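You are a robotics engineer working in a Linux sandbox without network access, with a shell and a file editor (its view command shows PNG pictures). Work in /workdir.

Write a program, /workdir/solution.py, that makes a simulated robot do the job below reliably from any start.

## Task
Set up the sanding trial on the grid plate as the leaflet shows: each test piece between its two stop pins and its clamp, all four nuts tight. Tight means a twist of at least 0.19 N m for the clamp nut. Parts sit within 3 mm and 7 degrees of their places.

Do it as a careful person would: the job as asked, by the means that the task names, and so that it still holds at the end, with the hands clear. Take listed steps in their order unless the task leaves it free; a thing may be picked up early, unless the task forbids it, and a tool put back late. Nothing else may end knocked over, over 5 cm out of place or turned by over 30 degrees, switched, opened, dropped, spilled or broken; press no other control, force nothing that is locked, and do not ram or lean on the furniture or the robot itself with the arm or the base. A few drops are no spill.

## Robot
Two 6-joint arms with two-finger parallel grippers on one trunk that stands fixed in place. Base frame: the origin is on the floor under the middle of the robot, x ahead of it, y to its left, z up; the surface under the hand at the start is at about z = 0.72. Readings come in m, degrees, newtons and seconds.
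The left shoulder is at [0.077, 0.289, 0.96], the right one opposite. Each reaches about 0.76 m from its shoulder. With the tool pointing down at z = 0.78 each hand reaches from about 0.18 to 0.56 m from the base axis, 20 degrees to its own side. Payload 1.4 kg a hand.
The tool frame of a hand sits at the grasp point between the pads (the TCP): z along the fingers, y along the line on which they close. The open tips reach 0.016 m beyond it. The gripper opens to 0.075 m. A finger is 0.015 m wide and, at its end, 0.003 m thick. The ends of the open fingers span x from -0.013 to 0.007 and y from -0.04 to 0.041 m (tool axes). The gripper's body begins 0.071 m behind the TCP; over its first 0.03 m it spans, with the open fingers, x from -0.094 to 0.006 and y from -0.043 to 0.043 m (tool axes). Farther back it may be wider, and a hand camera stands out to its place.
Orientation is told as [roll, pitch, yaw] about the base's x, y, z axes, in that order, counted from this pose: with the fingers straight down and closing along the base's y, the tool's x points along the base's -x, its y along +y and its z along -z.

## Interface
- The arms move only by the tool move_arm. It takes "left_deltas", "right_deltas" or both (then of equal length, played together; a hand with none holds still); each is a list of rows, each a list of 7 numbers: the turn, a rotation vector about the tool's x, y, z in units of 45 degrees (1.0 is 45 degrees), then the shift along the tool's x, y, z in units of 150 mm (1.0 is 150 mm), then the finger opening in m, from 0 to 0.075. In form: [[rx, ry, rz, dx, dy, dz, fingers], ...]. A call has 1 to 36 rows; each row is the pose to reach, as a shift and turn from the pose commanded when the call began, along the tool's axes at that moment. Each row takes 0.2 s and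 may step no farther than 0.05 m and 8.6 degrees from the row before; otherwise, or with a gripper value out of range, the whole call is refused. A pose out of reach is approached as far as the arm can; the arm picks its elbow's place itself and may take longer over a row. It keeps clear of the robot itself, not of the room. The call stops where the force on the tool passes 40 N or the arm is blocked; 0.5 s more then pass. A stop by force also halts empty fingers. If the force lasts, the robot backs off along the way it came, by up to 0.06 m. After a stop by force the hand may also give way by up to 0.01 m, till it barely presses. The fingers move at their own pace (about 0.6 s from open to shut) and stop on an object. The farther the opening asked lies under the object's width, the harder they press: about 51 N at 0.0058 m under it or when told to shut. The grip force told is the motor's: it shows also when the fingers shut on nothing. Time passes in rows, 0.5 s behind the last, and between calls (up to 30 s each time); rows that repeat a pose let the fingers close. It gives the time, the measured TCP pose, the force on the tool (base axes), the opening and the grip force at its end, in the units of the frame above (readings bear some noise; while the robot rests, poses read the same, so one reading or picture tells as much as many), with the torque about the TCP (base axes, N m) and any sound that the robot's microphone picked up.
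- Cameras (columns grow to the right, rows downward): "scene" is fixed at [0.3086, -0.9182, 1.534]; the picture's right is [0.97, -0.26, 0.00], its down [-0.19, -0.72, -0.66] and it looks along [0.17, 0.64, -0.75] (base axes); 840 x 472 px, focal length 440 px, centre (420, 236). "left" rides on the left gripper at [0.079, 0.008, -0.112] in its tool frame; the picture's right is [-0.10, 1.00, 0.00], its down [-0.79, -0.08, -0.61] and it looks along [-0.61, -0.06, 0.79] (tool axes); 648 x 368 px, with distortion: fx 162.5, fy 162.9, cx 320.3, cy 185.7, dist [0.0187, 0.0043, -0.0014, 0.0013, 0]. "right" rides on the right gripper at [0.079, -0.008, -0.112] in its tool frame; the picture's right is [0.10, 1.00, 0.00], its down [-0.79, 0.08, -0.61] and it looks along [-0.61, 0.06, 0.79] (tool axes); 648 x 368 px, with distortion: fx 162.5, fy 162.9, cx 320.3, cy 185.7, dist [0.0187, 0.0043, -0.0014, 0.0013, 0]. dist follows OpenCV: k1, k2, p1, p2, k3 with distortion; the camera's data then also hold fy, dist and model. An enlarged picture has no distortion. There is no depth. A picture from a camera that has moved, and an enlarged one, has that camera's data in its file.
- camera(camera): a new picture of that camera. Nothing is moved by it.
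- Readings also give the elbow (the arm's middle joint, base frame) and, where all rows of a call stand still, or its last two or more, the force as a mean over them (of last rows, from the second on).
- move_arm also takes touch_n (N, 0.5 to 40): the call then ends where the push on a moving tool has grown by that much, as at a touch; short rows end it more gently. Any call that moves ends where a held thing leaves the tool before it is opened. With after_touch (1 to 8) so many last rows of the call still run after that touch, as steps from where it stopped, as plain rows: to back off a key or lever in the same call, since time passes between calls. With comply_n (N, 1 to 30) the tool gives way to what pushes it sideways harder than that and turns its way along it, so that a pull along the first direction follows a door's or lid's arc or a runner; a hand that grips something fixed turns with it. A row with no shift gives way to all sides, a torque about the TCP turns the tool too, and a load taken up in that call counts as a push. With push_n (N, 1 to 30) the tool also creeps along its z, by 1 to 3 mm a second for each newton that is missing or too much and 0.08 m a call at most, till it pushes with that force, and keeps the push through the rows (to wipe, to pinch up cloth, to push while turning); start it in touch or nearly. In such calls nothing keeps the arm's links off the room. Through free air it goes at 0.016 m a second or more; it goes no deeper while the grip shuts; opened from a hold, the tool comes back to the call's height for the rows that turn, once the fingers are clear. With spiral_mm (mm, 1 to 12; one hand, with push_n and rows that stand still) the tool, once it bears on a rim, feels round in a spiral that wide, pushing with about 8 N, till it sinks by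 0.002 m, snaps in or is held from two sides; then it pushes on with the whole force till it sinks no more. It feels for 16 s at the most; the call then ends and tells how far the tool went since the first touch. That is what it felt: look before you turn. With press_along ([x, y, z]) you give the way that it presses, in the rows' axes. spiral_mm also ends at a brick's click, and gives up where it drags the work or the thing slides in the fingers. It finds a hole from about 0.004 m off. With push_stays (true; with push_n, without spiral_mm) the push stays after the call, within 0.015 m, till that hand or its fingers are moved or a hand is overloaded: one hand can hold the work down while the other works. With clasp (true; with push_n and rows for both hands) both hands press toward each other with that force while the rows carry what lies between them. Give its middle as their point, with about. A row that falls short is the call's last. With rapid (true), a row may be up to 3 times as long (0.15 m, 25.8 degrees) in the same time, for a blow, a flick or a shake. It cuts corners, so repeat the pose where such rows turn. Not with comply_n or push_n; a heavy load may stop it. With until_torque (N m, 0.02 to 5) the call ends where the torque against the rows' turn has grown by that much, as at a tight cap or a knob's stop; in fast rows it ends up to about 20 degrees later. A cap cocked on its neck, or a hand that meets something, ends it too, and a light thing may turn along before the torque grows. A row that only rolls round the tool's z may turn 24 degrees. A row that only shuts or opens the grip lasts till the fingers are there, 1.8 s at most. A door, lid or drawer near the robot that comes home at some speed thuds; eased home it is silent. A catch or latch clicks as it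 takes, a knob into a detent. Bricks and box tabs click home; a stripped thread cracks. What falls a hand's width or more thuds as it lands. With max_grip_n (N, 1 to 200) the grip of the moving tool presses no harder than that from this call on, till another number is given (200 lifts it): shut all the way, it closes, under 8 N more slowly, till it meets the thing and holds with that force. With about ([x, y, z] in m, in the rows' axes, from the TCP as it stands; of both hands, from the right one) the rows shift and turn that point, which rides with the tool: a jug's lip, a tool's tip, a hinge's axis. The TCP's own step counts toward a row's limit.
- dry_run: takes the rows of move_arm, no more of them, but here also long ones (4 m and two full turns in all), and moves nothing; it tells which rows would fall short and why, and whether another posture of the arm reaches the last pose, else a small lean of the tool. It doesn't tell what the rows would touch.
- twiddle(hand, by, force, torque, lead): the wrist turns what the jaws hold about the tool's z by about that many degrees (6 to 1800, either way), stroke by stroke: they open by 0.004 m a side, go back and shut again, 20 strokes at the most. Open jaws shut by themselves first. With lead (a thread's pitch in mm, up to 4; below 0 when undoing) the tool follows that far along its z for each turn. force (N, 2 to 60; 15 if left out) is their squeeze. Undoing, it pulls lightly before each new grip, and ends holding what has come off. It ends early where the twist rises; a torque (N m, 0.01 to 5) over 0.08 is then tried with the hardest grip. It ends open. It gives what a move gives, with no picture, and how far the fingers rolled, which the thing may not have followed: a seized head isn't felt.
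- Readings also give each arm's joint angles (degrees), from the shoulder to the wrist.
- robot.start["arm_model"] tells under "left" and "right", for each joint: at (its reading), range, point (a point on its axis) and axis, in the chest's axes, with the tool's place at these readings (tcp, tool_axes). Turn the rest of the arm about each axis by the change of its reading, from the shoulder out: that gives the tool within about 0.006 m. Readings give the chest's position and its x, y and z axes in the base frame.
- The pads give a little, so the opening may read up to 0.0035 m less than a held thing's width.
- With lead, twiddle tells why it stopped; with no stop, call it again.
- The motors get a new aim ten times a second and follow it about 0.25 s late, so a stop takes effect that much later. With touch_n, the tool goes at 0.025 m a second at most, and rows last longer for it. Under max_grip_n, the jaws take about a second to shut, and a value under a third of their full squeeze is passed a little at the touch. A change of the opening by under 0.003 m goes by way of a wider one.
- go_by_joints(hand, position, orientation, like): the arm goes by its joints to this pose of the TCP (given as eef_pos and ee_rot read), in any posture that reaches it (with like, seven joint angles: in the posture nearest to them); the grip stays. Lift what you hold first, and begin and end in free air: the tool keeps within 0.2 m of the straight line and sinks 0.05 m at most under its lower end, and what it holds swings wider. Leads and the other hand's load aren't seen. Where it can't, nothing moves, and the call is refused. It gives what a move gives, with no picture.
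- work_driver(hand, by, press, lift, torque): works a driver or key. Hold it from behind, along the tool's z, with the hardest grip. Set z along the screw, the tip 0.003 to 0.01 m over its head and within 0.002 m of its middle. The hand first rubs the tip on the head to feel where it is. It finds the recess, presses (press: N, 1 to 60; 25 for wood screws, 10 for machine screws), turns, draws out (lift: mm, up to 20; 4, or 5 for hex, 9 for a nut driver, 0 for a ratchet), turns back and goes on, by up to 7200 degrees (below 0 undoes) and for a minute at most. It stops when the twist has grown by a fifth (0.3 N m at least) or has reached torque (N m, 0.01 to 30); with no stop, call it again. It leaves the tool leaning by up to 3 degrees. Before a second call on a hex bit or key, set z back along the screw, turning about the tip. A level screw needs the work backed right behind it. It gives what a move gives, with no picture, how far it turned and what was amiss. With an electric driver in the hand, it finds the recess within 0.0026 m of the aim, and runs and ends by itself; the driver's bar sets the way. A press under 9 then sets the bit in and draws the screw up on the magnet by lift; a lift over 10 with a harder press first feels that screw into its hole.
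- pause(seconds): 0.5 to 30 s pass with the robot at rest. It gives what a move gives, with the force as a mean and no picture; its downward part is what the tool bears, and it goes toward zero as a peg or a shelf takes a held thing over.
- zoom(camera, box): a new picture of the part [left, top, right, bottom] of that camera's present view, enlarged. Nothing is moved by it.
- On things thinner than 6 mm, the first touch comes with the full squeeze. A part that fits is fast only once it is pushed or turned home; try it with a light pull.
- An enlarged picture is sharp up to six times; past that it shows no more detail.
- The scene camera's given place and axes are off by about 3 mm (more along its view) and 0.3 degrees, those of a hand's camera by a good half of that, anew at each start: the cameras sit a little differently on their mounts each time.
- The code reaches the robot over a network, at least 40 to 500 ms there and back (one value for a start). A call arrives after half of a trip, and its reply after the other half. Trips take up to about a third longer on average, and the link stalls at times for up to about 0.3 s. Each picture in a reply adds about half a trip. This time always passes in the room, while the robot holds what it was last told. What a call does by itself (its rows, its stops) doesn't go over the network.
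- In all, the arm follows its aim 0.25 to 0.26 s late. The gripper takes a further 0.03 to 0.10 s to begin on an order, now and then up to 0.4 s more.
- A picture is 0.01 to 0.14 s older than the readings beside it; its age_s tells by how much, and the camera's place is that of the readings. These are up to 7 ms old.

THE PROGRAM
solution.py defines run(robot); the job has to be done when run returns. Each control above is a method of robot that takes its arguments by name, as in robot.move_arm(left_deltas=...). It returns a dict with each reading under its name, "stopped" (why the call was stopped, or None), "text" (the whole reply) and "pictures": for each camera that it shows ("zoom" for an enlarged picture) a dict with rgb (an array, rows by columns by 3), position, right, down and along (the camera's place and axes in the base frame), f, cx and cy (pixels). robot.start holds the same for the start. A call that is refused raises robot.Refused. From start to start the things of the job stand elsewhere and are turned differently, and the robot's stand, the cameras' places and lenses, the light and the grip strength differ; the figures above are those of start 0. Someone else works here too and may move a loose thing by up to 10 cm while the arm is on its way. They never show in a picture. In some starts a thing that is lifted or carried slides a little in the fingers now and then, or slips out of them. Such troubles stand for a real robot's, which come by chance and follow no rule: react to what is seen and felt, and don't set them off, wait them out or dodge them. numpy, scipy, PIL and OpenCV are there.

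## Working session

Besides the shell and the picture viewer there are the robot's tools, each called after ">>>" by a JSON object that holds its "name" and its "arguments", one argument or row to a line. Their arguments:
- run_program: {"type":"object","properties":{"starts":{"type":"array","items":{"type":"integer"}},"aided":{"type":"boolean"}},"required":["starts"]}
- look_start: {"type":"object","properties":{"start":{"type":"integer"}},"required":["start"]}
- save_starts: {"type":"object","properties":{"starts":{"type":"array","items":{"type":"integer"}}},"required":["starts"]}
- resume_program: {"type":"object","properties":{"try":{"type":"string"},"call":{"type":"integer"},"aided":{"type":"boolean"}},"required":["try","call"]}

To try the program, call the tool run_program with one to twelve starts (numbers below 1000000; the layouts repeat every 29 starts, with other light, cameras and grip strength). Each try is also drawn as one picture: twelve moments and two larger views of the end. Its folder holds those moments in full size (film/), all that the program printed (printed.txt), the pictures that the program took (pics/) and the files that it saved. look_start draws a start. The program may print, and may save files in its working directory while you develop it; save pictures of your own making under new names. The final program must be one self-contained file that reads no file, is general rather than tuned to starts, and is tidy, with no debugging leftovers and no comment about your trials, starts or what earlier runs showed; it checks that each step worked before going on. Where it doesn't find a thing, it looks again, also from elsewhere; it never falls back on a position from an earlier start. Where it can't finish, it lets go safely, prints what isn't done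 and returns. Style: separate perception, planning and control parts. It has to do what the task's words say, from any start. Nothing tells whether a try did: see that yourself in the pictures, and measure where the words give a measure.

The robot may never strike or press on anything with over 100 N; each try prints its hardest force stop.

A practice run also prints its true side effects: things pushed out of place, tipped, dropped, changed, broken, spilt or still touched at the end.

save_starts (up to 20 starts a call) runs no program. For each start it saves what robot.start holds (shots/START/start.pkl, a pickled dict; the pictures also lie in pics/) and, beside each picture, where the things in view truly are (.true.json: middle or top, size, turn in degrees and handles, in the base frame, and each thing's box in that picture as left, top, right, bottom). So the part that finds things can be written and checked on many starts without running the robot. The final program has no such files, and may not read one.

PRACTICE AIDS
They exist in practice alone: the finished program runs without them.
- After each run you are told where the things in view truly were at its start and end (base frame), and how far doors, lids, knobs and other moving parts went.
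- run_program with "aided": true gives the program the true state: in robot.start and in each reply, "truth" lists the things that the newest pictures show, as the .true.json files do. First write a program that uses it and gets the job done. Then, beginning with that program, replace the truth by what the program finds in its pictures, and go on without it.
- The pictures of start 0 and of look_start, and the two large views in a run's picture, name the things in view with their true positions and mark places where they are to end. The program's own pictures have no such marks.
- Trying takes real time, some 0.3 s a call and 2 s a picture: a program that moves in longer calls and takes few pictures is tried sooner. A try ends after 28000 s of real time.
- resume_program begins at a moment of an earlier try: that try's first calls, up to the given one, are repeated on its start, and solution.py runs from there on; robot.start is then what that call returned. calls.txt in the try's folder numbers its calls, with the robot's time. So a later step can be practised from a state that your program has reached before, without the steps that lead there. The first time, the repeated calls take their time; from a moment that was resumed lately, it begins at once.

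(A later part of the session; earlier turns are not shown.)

```bash
cd /workdir && sed -n 1,290p src/6_job.py
```

```text
# ======================================================================================
# The job
# ======================================================================================

THREAD_LEAD = 1.25 * MM
SLACK_TORQUE, TIGHT_TORQUE = 0.1, 0.33      # N m beyond what the wrist reads while a nut runs free

# Where the hands look from, in the base frame: x, y, z, yaw and tilt.
LOOKOUTS = {
    "right": [(0.32, -0.22, 0.96, 0, 10), (0.30, -0.50, 0.96, -10, 5), (0.46, -0.50, 0.96, -10, 20),
              (0.32, -0.68, 0.96, -30, 15), (0.48, -0.25, 0.96, 0, 20), (0.26, -0.36, 0.93, 0, -15)],
    "left": [(0.32, 0.04, 0.96, -25, 15), (0.30, 0.22, 0.96, 0, 5), (0.48, 0.10, 0.96, -20, 25),
             (0.42, 0.34, 0.96, 0, 15), (0.26, 0.12, 0.93, -20, -15)],
}
KINDS = (RACK, PIN, CLAMP, NUT) + PIECES


class Job:
    def __init__(self, robot):
        self.robot = robot
        self.right, self.left = Arm(robot, "right"), Arm(robot, "left")
        self.arms = []          # the arms that know where the plate is
        self.bench = Bench()
        self.steps = leaflet_steps()
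        self.done = {}
        self.tried = []         # the legs that were begun for the present step
        self.started = []       # the nut that is on a stud but not yet tight

    # ---- getting to know the bench

    def use(self, arm):
        """Clears the way for an arm."""
        for other in (self.right, self.left):
            if other is not arm:
                other.park()

    def calibrate(self, arm):
        """Shows the plate to an arm's camera from several postures; tells whether it mostly was where expected."""
        fixes = []
        for x, y, z, turn, tilt in ((0, 0.12, 0.12, 0, 10), (0.02, 0.1, 0.08, 85, 0), (0.04, 0.08, 0.08, 0, 35),
                                    (0.02, 0.1, 0.07, -85, 0), (-0.03, 0.13, 0.07, 0, -15), (-0.04, 0.16, 0.07, 0, 20)):
            goal = arm.facing((x, y * arm.outward, z), turn * DEG, tilt * DEG)
            if len(fixes) < 5 and arm.is_easy(goal):
                arm.travel(goal)
                fixes.append(arm.fix_on_plate(arm.look(), self.bench))
                arm.fix_mount()
        return 2 * sum(fixes) >= len(fixes)

    def prepare(self, arm):
        """Finds the plate and teaches an arm how its readings relate to it."""
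        self.use(arm)
        for spot in LOOKOUTS[arm.side]:
            arm.move(arm.in_base(*spot), grip=OPEN)
            arm.fix_mount()
            view = arm.look()
            if arm.guess_plate(view) and arm.fix_on_plate(view, self.bench) and self.calibrate(arm):
                arm.ready = True
                return
            arm.calibration = Calibration(arm.chain, arm.angles)

    def glance(self, arm, kinds=KINDS):
        """Takes a wide picture, to correct the hand's pose and to see what lies around."""
        view = arm.look()
        arm.fix_on_plate(view, self.bench)
        if kinds:
            self.bench.notice(view.without([arm.held] * bool(arm.held)), kinds)
        return view

    def survey(self, arm, enough, least=0):
        """Looks around from one place after another until enough() holds; returns the pictures."""
        views = []
        for spot in LOOKOUTS[arm.side]:
            if len(views) >= least and enough():
                break
            self.use(arm)
            arm.travel(arm.in_base(*spot), grip=OPEN)
            views.append(self.glance(arm))
        for t in self.bench.loose: dbg("   knows", t.kind.name, pp(arm.calibration.plate @ frame(t.middle, t.pose[:3, :3])), round(t.score, 2))
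        return views

    def look_over(self, point, height=0.07):
        """Brings one camera after another to where it sees a point well, and yields its arm."""
        for turn in (0, 60, -60):
            for arm in sorted(self.arms, key=lambda arm: np.linalg.norm(arm.shoulder - point) - 0.1 * (not arm.parked)):
                goals = [arm.facing((*point[:2], height), turn * DEG, tilt * DEG) for tilt in (0, 20, 40, -20)]
                goals = [goal for goal in goals if arm.is_easy(goal)]
                if goals:
                    self.use(arm)
                    arm.travel(goals[0], grip=OPEN)
                    yield arm
                    break

    def look_for(self, lost):
        """Looks from three sides for a thing that has got away: where it last was, then where it seems to be."""
        kind, point = lost.kind, lost.middle
        for last in (False, False, True):
            others = [other for other in KINDS if other is PIN or other is not kind]
            views = [self.glance(arm, others) for arm in self.look_over(point, 0.1)]
            thing = self.bench.search(views, kind, point, 0.2) if views else None
            if not thing:
                return
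            if last or np.linalg.norm((thing.middle - point)[:2]) < 0.07:
                self.bench.loose.append(thing)
                if len(self.bench.of_kind(kind)) >= self.wanted(kind):
                    return
            else:
                point = thing.middle

    def wanted(self, kind):
        return sum(step.kind is kind for step in self.steps if step not in self.done)

    def find(self, kind, goal):
        """The loose things of a kind: fallen ones and those on the plate first, then the handiest."""
        def known():
            return self.bench.of_kind(kind)

        for arm in self.arms[::-1] if kind in PIECES else self.arms:
            for view in self.survey(arm, known):
                hint = None if known() else self.bench.search([view], kind, view.pose[:3, 3], 0.3)
                if hint:
                    self.look_for(hint)
        if not known():
            raise Missing(f"no loose {kind.name} was found")
        if kind in PIECES:
            return [max(known(), key=lambda thing: thing.score)]
        return sorted(known(), key=lambda thing: np.linalg.norm(thing.middle - self.right.shoulder)
                      + 0.3 * distance(thing.pose, goal) + thing.upright - (surface_at(thing.middle) > TABLE))

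    # ---- taking and carrying

    def spot(self, arm, thing, height):
        """Measures a thing that lies before the hand at about this height."""
        view = self.bench.clear_view(arm.look_closely(thing), thing)
        start = replace(thing, pose=slid(thing.pose, view.pose, height))
        seen = max((refine_resting(view, start, reach * MM) for reach in (3, 7)), key=lambda t: t.score)
        dbg("      spot", tw(twist_between(thing.pose, seen.pose, thing.middle)), round(seen.score, 2), "z", round(seen.pose[2, 3] / MM, 1))
        if seen.score < 0.55:
            self.bench.loose.remove(thing)
            raise Lost(thing, "does not lie as it seemed to")
        thing.pose = seen.pose

    def pick(self, arm, thing, grasp):
        """Comes down on a thing by sight, takes it and lifts it."""
        def above(gap):
            goal = thing.pose @ grasp.tool
            return shifted(goal, z=thing.corners[:, 2].max() + gap - lowest(goal))

        planned = replace(thing)
        arm.travel(above(10 * MM), grip=grasp.opening)
        self.glance(arm)
        if not (thing in self.bench.loose and same_place(thing, planned)
                and abs(thing.turned_from(planned.pose)) < 15 * DEG
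                and has_room(thing.pose @ grasp.tool, grasp.width, grasp.opening, self.bench.around(thing), 1 * MM)):
            raise Trouble(f"the {thing.kind.name} is not where it was seen")
        height = thing.pose[2, 3]
        self.spot(arm, thing, height)
        arm.move(above(5 * MM))
        self.spot(arm, thing, height)
        arm.settle(thing.pose @ grasp.tool, 1.5 * MM)
        self.spot(arm, thing, height)
        before = inv(thing.pose) @ arm.pose
        arm.set_grip(0)
        dbg("      closed", arm.opening, arm.force)
        self.bench.loose.remove(thing)
        if abs(arm.opening - grasp.width) > (grasp.width - 6 * MM if thing.needs_righting else 6 * MM):
            arm.set_grip(grasp.opening)
            raise Lost(thing, "was missed by the fingers")
        arm.take(thing, before @ frame((0, apply(inv(before), thing.kind.middle)[1], 0)))
        self.check_hold(arm)
        thing.seated = False
        arm.move(shifted(arm.pose, z=15 * MM), arm.raised(arm.pose), step=5 * MM, within=np.inf)
        dbg("      lifted", arm.opening, arm.force)

    def check_hold(self, arm):
        """Measures how the thing sits in the fingers, where it may have slid."""
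        thing = arm.held
        view, swivel = self.bench.clear_view(arm.look_closely(thing), thing), 4.0 if thing.kind is CLAMP else 1.0
        seen = refine(view, thing, (1.0, 0.7, 0.7, 1.0, 0.7, swivel), 4 * MM, arm.pose[:3, :3])
        dbg("      hold", tw(twist_between(inv(arm.hold), inv(arm.pose) @ seen.pose, apply(inv(arm.pose), thing.middle))), round(seen.score, 2))
        if seen.score < 0.6:
            slid_on = refine(view, thing, (2.5, 0.7, 4.0, 1.5, 8.0, swivel), 8 * MM, arm.pose[:3, :3])
            dbg("      hold2", tw(twist_between(inv(arm.hold), inv(arm.pose) @ slid_on.pose, apply(inv(arm.pose), thing.middle))), round(slid_on.score, 2))
            if slid_on.score > seen.score + 0.15 and np.linalg.norm(slid_on.middle - thing.middle) < 10 * MM:
                seen = slid_on
        if seen.score > 0.5:
            arm.take(thing, inv(seen.pose) @ arm.pose)

    def choose_leg(self, things, goal):
        """The easiest first leg, on the way of one of the things to the goal, that the robot says it can make."""
        blocked = {arm: [] for arm in self.arms}
        for leg in (leg for slack in (14 * MM, 7 * MM) for thing in things
                    for leg in plan_legs(self.arms, self.bench, thing, goal, slack, self.tried)):
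            arm, start, end = leg.arm, leg.thing.pose @ leg.grasp.tool, leg.place @ leg.grasp.tool
            if any(np.allclose(pose, tool, atol=0.02) for pose in blocked[arm] for tool in (start, end)):
                continue
            self.use(arm)
            arm.rise()
            dbg(*DEBUG["quiet"])
            if not arm.can_reach(arm.raised(start), shifted(start, x=-8 * MM, z=-8 * MM)):
                blocked[arm].append(start)
            elif not arm.can_reach(arm.raised(start), arm.raised(end), shifted(end, x=-8 * MM, z=-8 * MM)):
                blocked[arm].append(end)
            else:
                return leg
        self.bench.loose = [thing for thing in self.bench.loose if thing not in things]
        raise Lost(things[0], "lies where no hand can take it")

    def fetch(self, kind, goal):
        """Takes a thing so that it can go to the goal, putting it down to change the grasp if need be."""
        for _ in range(4):
            leg = self.choose_leg(self.find(kind, goal), goal)
            self.tried.append(leg)
            self.pick(leg.arm, leg.thing, leg.grasp)
            if leg.final:
                return leg.arm, leg.place
            self.put_down(leg.arm, leg.place)
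        raise Trouble(f"the {kind.name} could not be brought to its place")

    def bring(self, arm, place):
        arm.travel(place @ arm.hold)
        self.glance(arm)
        self.check_hold(arm)

    def put_down(self, arm, place):
        """Puts the held thing on the table."""
        thing = arm.held
        self.bring(arm, place)
        arm.move(shifted(place, z=7 * MM) @ arm.hold)
        self.sink(arm, place, -4 * MM)
        arm.let_go((10 if thing.upright else 16) * MM)
        thing.pose = frame((*thing.pose[:2, 3], place[2, 3]), place[:3, :3])
        if thing.upright and thing.kind is not PIN:
            self.bench.loose.append(thing)
            arm.rise()
        else:
            arm.move(arm.pose @ frame((0, 0, -35 * MM)), step=8 * MM, within=np.inf)
            self.look_for(thing)

    # ---- fitting

    def line_up(self, arm, place, within):
        """Lowers the held thing to a place in free air, by sight, so that the joints keep moving one way.

        A test piece or a clamp comes from behind, so as not to land on what it is to lie against.
        """
        behind = {PIN: {}, NUT: {}, CLAMP: {7: 3.5, 3: 3.5}}.get(arm.held.kind, {7: 6, 3: 2})     # by height, in mm
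        for count, height in enumerate((7, 3, 0, -0.7, 7, 3, 0, -0.7, 7, 3, 0)):
            arm.move(shifted(place, x=-behind.get(height, 0) * MM, z=height * MM) @ arm.hold, step=6 * MM)
            self.glance(arm, ())
            miss = twist_between(arm.held.pose, place, place[:3, 3])
            dbg("      line up", height, tw(miss), arm.force)
            centred = np.linalg.norm(miss[:2]) < within + 0.08 * MM * count
            if height < 4 and centred and np.linalg.norm(miss[3:]) < 1 * DEG:
                return

    def sink(self, arm, place, height):
        """Lowers the held thing straight down to a height over its place; tells how high it has stayed."""
        arm.move(shifted(arm.pose, z=place[2, 3] + height - arm.held.pose[2, 3]), step=2 * MM, touching=True)
        dbg("      sink", round(height / MM), tw(twist_between(place, arm.held.pose, place[:3, 3])), arm.force)
        return arm.held.pose[2, 3] - place[2, 3]

    def fit_in(self, arm, place, mouth, is_in):
        """Lowers the held thing into a hole or over a stud, met at the height of mouth, until is_in() holds.

        A pin in a tilted hand is aimed a little short: its tip slides forward as it bears down.
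        """
        self.bring(arm, place)
        for attempt in range(8):
            aside = 0.7 * np.sqrt(attempt) * MM * np.array([np.cos(2.4 * attempt), np.sin(2.4 * attempt)])
            aside -= (2.2 + 0.6 * attempt) * MM * (place @ arm.hold)[:2, 2] * (arm.held.kind is PIN)
            self.line_up(arm, shifted(place, *aside, mouth + 3 * MM), 0.7 * MM)
            if is_in(self.sink(arm, place, mouth - 8 * MM)):
                return
            arm.move(shifted(arm.pose, z=place[2, 3] + mouth + 12 * MM - arm.held.pose[2, 3]), step=5 * MM)
            self.check_hold(arm)
            if not has_room(place @ arm.hold, arm.opening, arm.opening, self.bench.around(), 1.5 * MM):
                break
        raise Trouble(f"the {arm.held.kind.name} does not go into its place")

    def slide_home(self, arm, place, mouth):
        """Pushes a pin down its hole, or a clamp down its stud."""
        def is_in(height):
            for depth in (3, 7):
                if 2 * MM < height < mouth - 4 * MM:
                    height = self.sink(arm, place, -depth * MM)
            return height < mouth - 8.5 * MM

        self.fit_in(arm, place, mouth, is_in)

    def lay_against_pins(self, arm, place):
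```

```bash
cd /workdir && sed -n 290,540p src/6_job.py
```

```text
    def lay_against_pins(self, arm, place):
        """Lays the held test piece down just behind its stop pins and eases it up to them."""
        self.bring(arm, place)
        arm.move(shifted(place, x=-9 * MM, z=24 * MM) @ arm.hold)
        aim = shifted(place, x=-0.3 * MM)
        ledge = CLAMP.size[2] * any(other.kind is CLAMP and abs((other.pose - place)[1, 3]) < PITCH
                                    for other in self.bench.placed)
        for attempt in range(5):
            if attempt:
                arm.move(shifted(arm.pose, x=-6 * MM, z=16 * MM + ledge), step=5 * MM)
                self.check_hold(arm)
            self.line_up(arm, shifted(aim, x=-1.5 * MM, z=3 * MM + ledge), 1.0 * MM)
            if ledge:
                arm.move(shifted(aim, x=2 * MM, z=ledge) @ arm.hold, step=2 * MM, touching=True)
            arm.move(shifted(aim, z=-2 * MM) @ arm.hold, step=2 * MM, touching=True)
            self.glance(arm, ())
            miss = twist_between(arm.held.pose, place, place[:3, 3])
            dbg("      laid", tw(miss), arm.force)
            if np.linalg.norm(miss[:2] * (0.5, 1)) < 1.2 * MM + 0.15 * MM * attempt and miss[2] > -5 * MM:
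                break
            aim = shifted(aim, *np.clip(0.5 * miss[:2], -1 * MM, 1 * MM))
        if miss[2] < -1 * MM:
            self.sink(arm, place, -3 * MM)
        arm.let_go(push=max(miss[0], 0) + 3 * MM)

    def measure(self, arm, kind, place, height=0.0):
        """The thing that is expected at a place, as the camera finds it there."""
        self.glance(arm, ())
        thing = Thing(kind, shifted(place, z=height), seated=kind is PIN)
        view = self.bench.clear_view(arm.look_closely(thing), thing)
        spread = (3, 3, 0.3, 0.1, 0.1, 5) if kind in PIECES else (0.5, 0.5, 3, 0.1, 0.1, 5 if kind is CLAMP else 0.01)
        seen = max((refine(view, thing, spread, reach * MM) for reach in (3, 7)), key=lambda t: t.score)
        dbg("   measured", kind.name, tw(twist_between(place, seen.pose, place[:3, 3])), round(seen.score, 2))
        return seen

    def confirm(self, arm, step, within):
        """Books a step as done if one of two looks finds its thing in place; else the thing counts as loose again."""
        if step in self.done:
            self.bench.placed.remove(self.done.pop(step))
        for again in (False, True):
            arm = next(self.look_over(step.place[:3, 3]), arm) if again else arm
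            seen = self.measure(arm, step.kind, step.place)
            x, y, z = (seen.pose - step.place)[:3, 3]
            square = abs(seen.turned_from(step.place)) < 5 * DEG
            if seen.score > 0.4 and square and np.linalg.norm([x, y, max(z, 0)]) < within:
                self.book(step, seen)
                return True
        if step.kind is not PIN or seen.score < 0.55:
            self.look_for(seen)
        if seen.score >= 0.55 and not any(same_place(seen, other) for other in self.bench.of_kind(step.kind)):
            self.bench.loose.append(seen)
        return False

    def book(self, step, thing):
        self.done[step] = thing
        self.bench.placed.append(thing)

    # ---- tightening

    def turns_for(self, arm, place, hold):
        """The turns of a nut, clockwise, that make the longest stroke which the arm can follow."""
        turns = turning_range(arm, place, hold)
        for cut in (0, 2, 3, 4, 5):
            turns = turns[cut:len(turns) - cut]
            tools = [shifted(place, z=5 * MM) @ level(0, 0, 0, turn) @ hold for turn in turns[::3]]
            if len(turns) > 9 and arm.can_reach(arm.raised(tools[0]), *tools):
                dbg("      turns", (turns[[0, -1]] + yaw_of(place @ hold)) / DEG)
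                return turns
        return turns[:0]

    def stroke(self, arm, tools, twists):
        """Turns the held nut through these tool poses; returns its twist if it has become tight, else None.

        The twists read so far are mostly those of the nut running free, so they tell the wrist's own friction.
        """
        def twist():
            twists.append(arm.torque[2])
            dbg("         twist", round(yaw_of(arm.pose) / DEG), arm.torque, arm.force)
            return twists[-1] - np.median(twists[:12])

        yaws = np.array([yaw_of(tool) for tool in tools])
        ahead = tools[1:]
        while ahead:
            arm.move(ahead.pop(0), touching=True)
            felt = twist()
            if felt > TIGHT_TORQUE:
                return felt
            if ahead and felt < SLACK_TORQUE:
                arm.move(*ahead[::-1][::3][::-1], touching=True, until_torque=0.27)
                ahead = tools[max(np.argmin(np.abs(wrap(yaws - yaw_of(arm.pose)))), len(tools) - len(ahead)) + 1:]
                twist()
        return None

    def set_on_stud(self, arm, place):
        """Sets the held nut on its stud and gives it a first turn."""
        mouth = STUD.size[2] - place[2, 3]
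        turns = self.turns_for(arm, place, arm.hold)
        turns = turns if len(turns) else np.zeros(1)
        self.fit_in(arm, place @ level(0, 0, 0, turns[0]), mouth, lambda height: height < mouth - 1.2 * MM)
        low = shifted(place, z=arm.held.pose[2, 3] - place[2, 3] - 3 * MM)
        self.started.append(Thing(NUT, place))
        try:
            self.stroke(arm, [low @ level(0, 0, 0, turn) @ arm.hold for turn in turns], [])
        finally:
            arm.let_go(14 * MM)

    def tighten(self, place):
        """Turns the nut that is on a stud, stroke by stroke, until it is down and tight; returns its twist."""
        for arm, hold in ways_to_turn(self.arms, place):
            self.use(arm)
            turns = self.turns_for(arm, place, hold)
            if len(turns):
                break
        else:
            raise Trouble("no hand has room to turn the nut")
        nut, height, twists = self.started[0], 6 * MM, []
        advance = THREAD_LEAD * (turns[0] - turns[-1]) / (2 * np.pi)

        def tools(height):
            return [shifted(place, z=height) @ level(0, 0, 0, turn) @ hold for turn in turns]

        arm.travel(tools(height)[0], grip=NUT.size[0] + 14 * MM)
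        for count in range(int(16 * MM / advance)):
            seen = self.measure(arm, NUT, place, height)
            if seen.score > 0.35:
                height = max(0, height + (seen.pose[2, 3] - place[2, 3] - height) * (0.6 if count else 1))
            arm.settle(tools(height)[0], 1.2 * MM)
            arm.set_grip(0)
            if abs(arm.opening - NUT.size[0]) > 5 * MM:
                arm.set_grip(NUT.size[0] + 14 * MM)
                raise Lost(self.started.pop(), "has come off its stud")
            arm.take(nut, hold)
            try:
                twist = self.stroke(arm, tools(max(height - 2.5 * MM, -1.5 * MM)), twists)
                dbg("      stroke", twist, round(height / MM, 1), tw(twist_between(place, nut.pose, place[:3, 3]))[:5], arm.force, arm.opening)
            finally:
                arm.let_go(14 * MM)
            if twist and height < 2.5 * MM:
                return twist
            height = max(height - advance, 0)
            arm.move(*tools(height + 3 * MM)[::3][::-1])
        raise Trouble("the nut does not get tight")

    # ---- the steps

    def carry_out(self, step):
        if not self.started:
            arm, place = self.fetch(step.kind, step.place)
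            if step.kind is PIN:
                self.slide_home(arm, place, -PIN.corners[:, 2].min())
            elif step.kind is CLAMP:
                self.slide_home(arm, place, STUD.size[2])
            elif step.kind is NUT:
                self.set_on_stud(arm, place)
            else:
                self.lay_against_pins(arm, place)
        if step.kind is NUT:
            twist = self.tighten(step.place)
            self.book(step, self.started.pop())
            print(f"The nut at {step.letter} is tightened to {twist:.2f} N m")
        else:
            arm.let_go()
            arm.rise()
            if not self.confirm(arm, step, min(1.9 + 0.15 * len(self.tried), 2.6) * MM):
                raise Trouble(f"the {step.kind.name} does not sit well")

    def free_hands(self):
        """Puts down on the table whatever a hand still holds, and lifts the hands clear."""
        for arm in self.arms:
            try:
                arm.rise()
            except Trouble:
                arm.let_go()
                arm.rise()
                raise
            if arm.held:
                thing = arm.held
                places = free_places(self.bench, thing, thing.pose, pose_to_leave(thing))
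                grasp = Grasp(arm.hold, arm.opening, arm.opening + 10 * MM)
                costs = efforts(arm, self.bench, thing, places, [grasp])[:, 0]
                ranked = [places[k] for k in np.argsort(costs + [3 * distance(place, thing.pose) for place in places])]
                self.put_down(arm, next((place for place in ranked[:40] if arm.can_reach(
                    arm.raised(place @ arm.hold), shifted(place, x=-8 * MM, z=-8 * MM) @ arm.hold)), ranked[0]))

    def attempt(self, step):
        """Carries a step out, starting it anew when it goes wrong."""
        lost, self.tried = None, []
        for _ in range(10):
            dbg("STEP", step.kind.name, step.letter)
            try:
                self.free_hands()
                if lost:
                    self.look_for(lost)
                lost = None
                return self.carry_out(step)
            except (Trouble, self.robot.Refused, np.linalg.LinAlgError, cv2.error) as trouble:
                dbg("!!", trouble)
                lost, reason = getattr(trouble, "thing", lost), trouble
                if isinstance(trouble, Missing):
                    break
        raise Trouble(reason)

    def inspect(self, within):
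        """Looks again at the test pieces and the clamps that have no nut yet; tells whether all are still in place."""
        count = len(self.done)
        for letter, y, *_ in STATIONS:
            steps = [step for step in self.steps
                     if step in self.done and step.letter == letter and step.kind is not PIN]
            arm = next(self.look_over(np.array([STUD_X + 0.06, y, 0])), None)
            for step in steps[:1 if steps[-1].kind is NUT else 2] if arm else ():
                self.confirm(arm, step, within)
                if step not in self.done: dbg("!! inspection", step.kind.name, step.letter)
        return len(self.done) == count

    def get_ready(self):
        for arm, kinds in ((self.left, PIECES), (self.right, (PIN, CLAMP, NUT))):
            self.prepare(arm)
            if arm.ready:
                self.arms.insert(0, arm)
                self.survey(arm, lambda: all(len(self.bench.of_kind(kind)) >= self.wanted(kind) for kind in kinds), 3)
        if not self.arms:
            raise Trouble("the grid plate was not found")

    def do(self):
        self.get_ready()
        for left_out in ((CLAMP, NUT), (NUT,), ()):
            for _ in range(3):
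                for step in self.steps:
                    if step not in self.done and step.kind not in left_out:
                        self.attempt(step)
                if self.inspect((2.7 if left_out else 3.0) * MM):
                    break


def run(robot):
    job = Job(robot)
    for part in (job.do, job.free_hands, lambda: job.use(None)):
        try:
            part()
        except Exception as trouble:    # whatever has gone wrong, the hands still let go and withdraw
            dbg(_tb.format_exc())
            print("Stopped:", trouble)
    for step in job.steps:
        if step not in job.done:
            print(f"Not done: {step.kind.name} at {step.letter}")
```

>>> {"name": "run_program", "arguments": {
  "starts": [22,23,24,25,27]
}}

```text
start 22: the program ran to its end; ended at 1460 s after 1039 calls; force stops 0; side effects: none; picture: runs/042_start22/film.png
truly, at the start (base frame, m): beech test piece middle [0.227, 0.015, 0.734], turned -84.0 degrees; stop pin middle [0.442, -0.512, 0.743], turned -62.0 degrees; stop pin middle [0.461, -0.548, 0.743], turned -62.0 degrees; side clamp middle [0.195, -0.507, 0.725], turned -90.0 degrees; primed test piece middle [0.218, 0.154, 0.734], turned -68.0 degrees; stop pin middle [0.479, -0.583, 0.743], turned -62.0 degrees; stop pin middle [0.498, -0.619, 0.743], turned -62.0 degrees; side clamp middle [0.202, -0.628, 0.725], turned -144.0 degrees; brass test piece middle [0.34, -0.007, 0.734], turned -83.0 degrees; stop pin middle [0.478, -0.494, 0.743], turned -62.0 degrees; stop pin middle [0.496, -0.529, 0.743], turned -62.0 degrees; side clamp middle [0.275, -0.539, 0.725], turned -87.0 degrees; lacquered test piece middle [0.454, 0.084, 0.734], turned 165.0 degrees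; stop pin middle [0.515, -0.565, 0.743], turned -62.0 degrees; stop pin middle [0.533, -0.6, 0.743], turned -62.0 degrees; side clamp middle [0.296, -0.63, 0.725], turned 3.0 degrees
truly, at the end (base frame, m): beech test piece middle [0.34, -0.106, 0.75], turned -90.0 degrees; stop pin middle [0.38, -0.186, 0.738], turned -58.0 degrees; side clamp middle [0.247, -0.106, 0.741], turned -90.0 degrees; primed test piece middle [0.324, -0.203, 0.75], turned 90.0 degrees; stop pin middle [0.316, -0.282, 0.738], turned -30.0 degrees; stop pin middle [0.348, -0.378, 0.738], turned -45.0 degrees; side clamp middle [0.247, -0.299, 0.741], turned -90.0 degrees; brass test piece middle [0.292, -0.298, 0.75], turned -90.0 degrees; stop pin middle [0.412, -0.122, 0.738], turned -30.0 degrees; stop pin middle [0.38, -0.218, 0.738], turned -30.0 degrees; side clamp middle [0.247, -0.202, 0.741], turned -91.0 degrees; lacquered test piece middle [0.307, -0.393, 0.75], turned 90.0 degrees; stop pin middle [0.316, -0.314, 0.738], turned 75.0 degrees; stop pin middle [0.348, -0.411, 0.738], turned -45.0 degrees; side clamp middle [0.248, -0.394, 0.741], turned -89.0 degrees; clamp nut middle [0.238, -0.202, 0.754], turned -149.0 degrees
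The nut at A is tightened to 0.34 N m
The nut at B is tightened to 0.36 N m
Stopped: the right arm fell short
Not done: nut at C
Not done: nut at D

start 23: the program ran to its end; ended at 618 s after 456 calls; force stops 0; side effects: none; picture: runs/042_start23/film.png
truly, at the start (base frame, m): beech test piece middle [0.318, -0.03, 0.734], turned -92.0 degrees; stop pin middle [0.548, -0.548, 0.743], turned -74.0 degrees; stop pin middle [0.559, -0.586, 0.743], turned -74.0 degrees; side clamp middle [0.28, -0.53, 0.725], turned -80.0 degrees; primed test piece middle [0.349, 0.092, 0.734], turned -74.0 degrees; stop pin middle [0.569, -0.625, 0.743], turned -74.0 degrees; stop pin middle [0.58, -0.663, 0.743], turned -74.0 degrees; side clamp middle [0.273, -0.611, 0.725], turned -58.0 degrees; brass test piece middle [0.484, -0.039, 0.734], turned -66.0 degrees; stop pin middle [0.586, -0.537, 0.743], turned -74.0 degrees; stop pin middle [0.597, -0.576, 0.743], turned -74.0 degrees; side clamp middle [0.362, -0.546, 0.725], turned 172.0 degrees; lacquered test piece middle [0.593, -0.04, 0.734], turned -105.0 degrees; stop pin middle [0.608, -0.614, 0.743], turned -74.0 degrees; stop pin middle [0.619, -0.653, 0.743], turned -74.0 degrees; side clamp middle [0.372, -0.622, 0.725], turned -51.0 degrees
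truly, at the end (base frame, m): beech test piece middle [0.318, -0.03, 0.734], turned -92.0 degrees; stop pin middle [0.512, -0.14, 0.738], turned -30.0 degrees; stop pin middle [0.48, -0.236, 0.738], turned -45.0 degrees; side clamp middle [0.28, -0.53, 0.725], turned -80.0 degrees; primed test piece middle [0.349, 0.092, 0.734], turned -74.0 degrees; stop pin middle [0.416, -0.332, 0.738], turned -45.0 degrees; stop pin middle [0.448, -0.428, 0.738], turned -61.0 degrees; side clamp middle [0.273, -0.611, 0.725], turned -58.0 degrees; brass test piece middle [0.484, -0.039, 0.734], turned -66.0 degrees; stop pin middle [0.512, -0.172, 0.738], turned -30.0 degrees; stop pin middle [0.48, -0.268, 0.738], turned -45.0 degrees; side clamp middle [0.36, -0.546, 0.725], turned 177.0 degrees; lacquered test piece middle [0.593, -0.04, 0.734], turned -105.0 degrees; stop pin middle [0.416, -0.364, 0.738], turned -46.0 degrees; stop pin middle [0.402, -0.501, 0.727], turned -120.0 degrees; side clamp middle [0.372, -0.622, 0.725], turned -51.0 degrees
Stopped: the stop pin lies where no hand can take it
Not done: stop pin at D
Not done: beech test piece at A
Not done: primed test piece at B
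Not done: brass test piece at C
Not done: lacquered test piece at D
Not done: clamp at A
Not done: clamp at B
Not done: clamp at C
Not done: clamp at D
Not done: nut at A
Not done: nut at B
Not done: nut at C
Not done: nut at D

start 24: the program ran to its end; ended at 601 s after 533 calls; force stops 0; side effects: none; picture: runs/042_start24/film.png
truly, at the start (base frame, m): beech test piece middle [0.449, 0.107, 0.734], turned -93.0 degrees; stop pin middle [0.637, -0.406, 0.743], turned -98.0 degrees; stop pin middle [0.631, -0.446, 0.743], turned -98.0 degrees; side clamp middle [0.305, -0.366, 0.725], turned -74.0 degrees; primed test piece middle [0.337, 0.223, 0.734], turned -157.0 degrees; stop pin middle [0.625, -0.485, 0.743], turned -98.0 degrees; stop pin middle [0.62, -0.525, 0.743], turned -98.0 degrees; side clamp middle [0.362, -0.504, 0.725], turned -115.0 degrees; brass test piece middle [0.701, -0.021, 0.734], turned -55.0 degrees; stop pin middle [0.676, -0.412, 0.743], turned -98.0 degrees; stop pin middle [0.67, -0.451, 0.743], turned -98.0 degrees; side clamp middle [0.456, -0.37, 0.725], turned -88.0 degrees; lacquered test piece middle [0.513, 0.229, 0.734], turned 129.0 degrees; stop pin middle [0.665, -0.491, 0.743], turned -98.0 degrees; stop pin middle [0.659, -0.531, 0.743], turned -98.0 degrees; side clamp middle [0.476, -0.478, 0.725], turned -31.0 degrees
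truly, at the end (base frame, m): beech test piece middle [0.49, -0.006, 0.75], turned -90.0 degrees; stop pin middle [0.53, -0.086, 0.738], turned -60.0 degrees; side clamp middle [0.305, -0.366, 0.725], turned -74.0 degrees; primed test piece middle [0.473, -0.103, 0.75], turned -90.0 degrees; stop pin middle [0.53, -0.118, 0.738], turned -60.0 degrees; stop pin middle [0.562, 0.01, 0.738], turned -45.0 degrees; side clamp middle [0.362, -0.504, 0.725], turned -115.0 degrees; brass test piece middle [0.701, -0.021, 0.734], turned -55.0 degrees; stop pin middle [0.466, -0.182, 0.738], turned -75.0 degrees; stop pin middle [0.466, -0.214, 0.738], turned -75.0 degrees; side clamp middle [0.456, -0.37, 0.725], turned -88.0 degrees; lacquered test piece middle [0.513, 0.229, 0.734], turned 129.0 degrees; stop pin middle [0.498, -0.278, 0.738], turned -76.0 degrees; stop pin middle [0.498, -0.31, 0.738], turned -71.0 degrees; side clamp middle [0.476, -0.478, 0.725], turned -31.0 degrees; clamp nut middle [0.299, -0.598, 0.728], turned -66.0 degrees
Stopped: the brass test piece lies where no hand can take it
Not done: brass test piece at C
Not done: lacquered test piece at D
Not done: clamp at A
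Not done: clamp at B
Not done: clamp at C
Not done: clamp at D
Not done: nut at A
Not done: nut at B
Not done: nut at C
Not done: nut at D

start 25: the program ran to its end; ended at 2214 s after 1414 calls; force stops 1, the hardest at 46 N; side effects: none; picture: runs/042_start25/film.png
truly, at the start (base frame, m): beech test piece middle [0.218, 0.009, 0.734], turned -107.0 degrees; stop pin middle [0.444, -0.52, 0.743], turned -95.0 degrees; stop pin middle [0.44, -0.56, 0.743], turned -95.0 degrees; side clamp middle [0.193, -0.483, 0.725], turned -105.0 degrees; primed test piece middle [0.218, 0.114, 0.734], turned -83.0 degrees; stop pin middle [0.436, -0.6, 0.743], turned -95.0 degrees; stop pin middle [0.433, -0.64, 0.743], turned -95.0 degrees; side clamp middle [0.191, -0.577, 0.725], turned -65.0 degrees; brass test piece middle [0.549, -0.02, 0.734], turned -96.0 degrees; stop pin middle [0.484, -0.524, 0.743], turned -95.0 degrees; stop pin middle [0.48, -0.564, 0.743], turned -95.0 degrees; side clamp middle [0.299, -0.506, 0.725], turned -104.0 degrees; lacquered test piece middle [0.397, 0.115, 0.734], turned 129.0 degrees; stop pin middle [0.476, -0.604, 0.743], turned -95.0 degrees; stop pin middle [0.473, -0.644, 0.743], turned -95.0 degrees; side clamp middle [0.265, -0.573, 0.725], turned 98.0 degrees
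truly, at the end (base frame, m): beech test piece middle [0.34, -0.107, 0.75], turned -90.0 degrees; stop pin middle [0.412, -0.123, 0.738], turned -45.0 degrees; side clamp middle [0.248, -0.107, 0.741], turned -91.0 degrees; primed test piece middle [0.324, -0.201, 0.75], turned -90.0 degrees; stop pin middle [0.38, -0.218, 0.738], turned -45.0 degrees; stop pin middle [0.316, -0.314, 0.738], turned -60.0 degrees; side clamp middle [0.248, -0.298, 0.741], turned -91.0 degrees; brass test piece middle [0.291, -0.298, 0.75], turned -90.0 degrees; stop pin middle [0.316, -0.282, 0.738], turned -45.0 degrees; side clamp middle [0.248, -0.203, 0.741], turned -91.0 degrees; lacquered test piece middle [0.308, -0.394, 0.75], turned 90.0 degrees; stop pin middle [0.348, -0.378, 0.738], turned -75.0 degrees; stop pin middle [0.348, -0.41, 0.738], turned -105.0 degrees; side clamp middle [0.248, -0.395, 0.741], turned -91.0 degrees; clamp nut middle [0.238, -0.106, 0.754], turned 128.0 degrees; clamp nut middle [0.238, -0.202, 0.754], turned -140.0 degrees
The nut at A is tightened to 0.39 N m
The nut at B is tightened to 0.38 N m
The nut at C is tightened to 0.43 N m
The nut at D is tightened to 0.40 N m

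start 27: the program ran to its end; ended at 626 s after 377 calls; force stops 0; side effects: none; picture: runs/042_start27/film.png
truly, at the start (base frame, m): beech test piece middle [0.385, 0.006, 0.734], turned 77.0 degrees; stop pin middle [0.678, -0.5, 0.743], turned -93.0 degrees; stop pin middle [0.676, -0.54, 0.743], turned -93.0 degrees; side clamp middle [0.304, -0.47, 0.725], turned -88.0 degrees; primed test piece middle [0.332, 0.117, 0.734], turned -71.0 degrees; stop pin middle [0.674, -0.579, 0.743], turned -93.0 degrees; stop pin middle [0.672, -0.619, 0.743], turned -93.0 degrees; side clamp middle [0.333, -0.582, 0.725], turned -107.0 degrees; brass test piece middle [0.69, 0.003, 0.734], turned 106.0 degrees; stop pin middle [0.718, -0.502, 0.743], turned -93.0 degrees; stop pin middle [0.716, -0.542, 0.743], turned -93.0 degrees; side clamp middle [0.455, -0.52, 0.725], turned -94.0 degrees; lacquered test piece middle [0.442, 0.141, 0.734], turned -99.0 degrees; stop pin middle [0.714, -0.582, 0.743], turned -93.0 degrees; stop pin middle [0.712, -0.622, 0.743], turned -93.0 degrees; side clamp middle [0.424, -0.585, 0.725], turned -90.0 degrees
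truly, at the end (base frame, m): beech test piece middle [0.385, 0.006, 0.734], turned 77.0 degrees; stop pin middle [0.562, -0.09, 0.738], turned -60.0 degrees; stop pin middle [0.562, -0.122, 0.738], turned -60.0 degrees; side clamp middle [0.304, -0.47, 0.725], turned -88.0 degrees; primed test piece middle [0.332, 0.117, 0.734], turned -71.0 degrees; stop pin middle [0.674, -0.579, 0.743], turned -93.0 degrees; stop pin middle [0.672, -0.619, 0.743], turned -93.0 degrees; side clamp middle [0.333, -0.582, 0.725], turned -107.0 degrees; brass test piece middle [0.69, 0.003, 0.734], turned 106.0 degrees; stop pin middle [0.579, 0.03, 0.734], turned -90.0 degrees; stop pin middle [0.716, -0.542, 0.743], turned -93.0 degrees; side clamp middle [0.455, -0.52, 0.725], turned -94.0 degrees; lacquered test piece middle [0.442, 0.141, 0.734], turned -99.0 degrees; stop pin middle [0.714, -0.582, 0.743], turned -93.0 degrees; stop pin middle [0.712, -0.622, 0.743], turned -93.0 degrees; side clamp middle [0.424, -0.585, 0.725], turned -90.0 degrees
Stopped: the stop pin does not lie as it seemed to
Not done: stop pin at B
Not done: stop pin at B
Not done: stop pin at C
Not done: stop pin at C
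Not done: stop pin at D
Not done: stop pin at D
Not done: beech test piece at A
Not done: primed test piece at B
Not done: brass test piece at C
Not done: lacquered test piece at D
Not done: clamp at A
Not done: clamp at B
Not done: clamp at C
Not done: clamp at D
Not done: nut at A
Not done: nut at B
Not done: nut at C
Not done: nut at D
```

```bash
cd /workdir && cat dev/sum.sh dev/seg.sh && for s in 22 23 24 25 27; do echo "== $s"; grep -n '!!' runs/042_start$s/dbg.txt | cut -c1-160 | head -30; done
```

```text
#!/bin/bash
# sum.sh RUN [pattern] : the main events of tries
for d in /workdir/runs/$1*; do echo "== $d"; grep -E "${2:-STEP|!!|Trace|Error|REFUSED|>>}" $d/dbg.txt | sed 's/  */ /g' | cut -c1-${3:-150}; done
seg () 
{ 
    awk -v a=$2 -v b=$3 '{n=substr($1,2)+0} n>=a && n<=b' runs/$1/dbg.txt | grep -vE "${4:-move miss|plate |knows}" | sed 's/  */ /g' | cut -c1-150
}
seg "$@"
== 22
1628:#949 1302s !! the nut does not lie as it seemed to
1647:#960 1324s !! the nut does not lie as it seemed to
1705:#1002 1397s !! the nut has come off its stud
1713:#1008 1409s !! the right arm fell short
1720:#1013 1417s !! the right arm fell short
1727:#1018 1425s !! the right arm fell short
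1734:#1023 1433s !! the right arm fell short
1741:#1028 1441s !! the right arm fell short
1748:#1033 1449s !! the right arm fell short
1755:#1038 1457s !! the right arm fell short
== 23
803:#390 412s !! the stop pin does not go into its place
849:#407 438s !! the stop pin lies where no hand can take it
886:#413 459s !! the stop pin lies where no hand can take it
923:#419 480s !! the stop pin lies where no hand can take it
960:#425 502s !! the stop pin lies where no hand can take it
997:#431 523s !! the stop pin lies where no hand can take it
1034:#437 544s !! the stop pin lies where no hand can take it
1071:#443 564s !! the stop pin lies where no hand can take it
1108:#449 586s !! the stop pin lies where no hand can take it
1145:#455 606s !! the stop pin lies where no hand can take it
== 24
734:#357 388s !! the stop pin does not go into its place
977:#478 524s !! the brass test piece lies where no hand can take it
1007:#484 533s !! the brass test piece lies where no hand can take it
1037:#490 540s !! the brass test piece lies where no hand can take it
1067:#496 548s !! the brass test piece lies where no hand can take it
1097:#502 556s !! the brass test piece lies where no hand can take it
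1127:#508 564s !! the brass test piece lies where no hand can take it
1157:#514 572s !! the brass test piece lies where no hand can take it
1187:#520 580s !! the brass test piece lies where no hand can take it
1217:#526 588s !! the brass test piece lies where no hand can take it
1247:#532 596s !! the brass test piece lies where no hand can take it
== 25
608:#253 339s !! the stop pin is not where it was seen
648:#264 356s !! the stop pin does not lie as it seemed to
697:#283 398s !! the stop pin does not lie as it seemed to
1070:#475 647s !! the right arm was stopped in row 2 (right hand): the force on the tool passed its limit at 46 N (the readings are from after the stop) (hand o
1112:#490 665s !! the lacquered test piece does not lie as it seemed to
1599:#725 960s !! the right arm fell short
1976:#914 1312s !! the right arm fell short
2039:#947 1351s !! the right arm fell short
== 27
94:#57 128s !! the right arm fell short
131:#76 183s !! the right arm fell short
168:#95 237s !! the right arm fell short
205:#114 292s !! the right arm fell short
571:#302 528s !! the stop pin does not go into its place
627:#320 552s !! the stop pin does not lie as it seemed to
674:#327 560s !! the stop pin does not lie as it seemed to
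721:#334 568s !! the stop pin does not lie as it seemed to
768:#341 577s !! the stop pin does not lie as it seemed to
815:#348 585s !! the stop pin does not lie as it seemed to
862:#355 594s !! the stop pin does not lie as it seemed to
909:#362 603s !! the stop pin does not lie as it seemed to
956:#369 611s !! the stop pin does not lie as it seemed to
1003:#376 620s !! the stop pin does not lie as it seemed to
```

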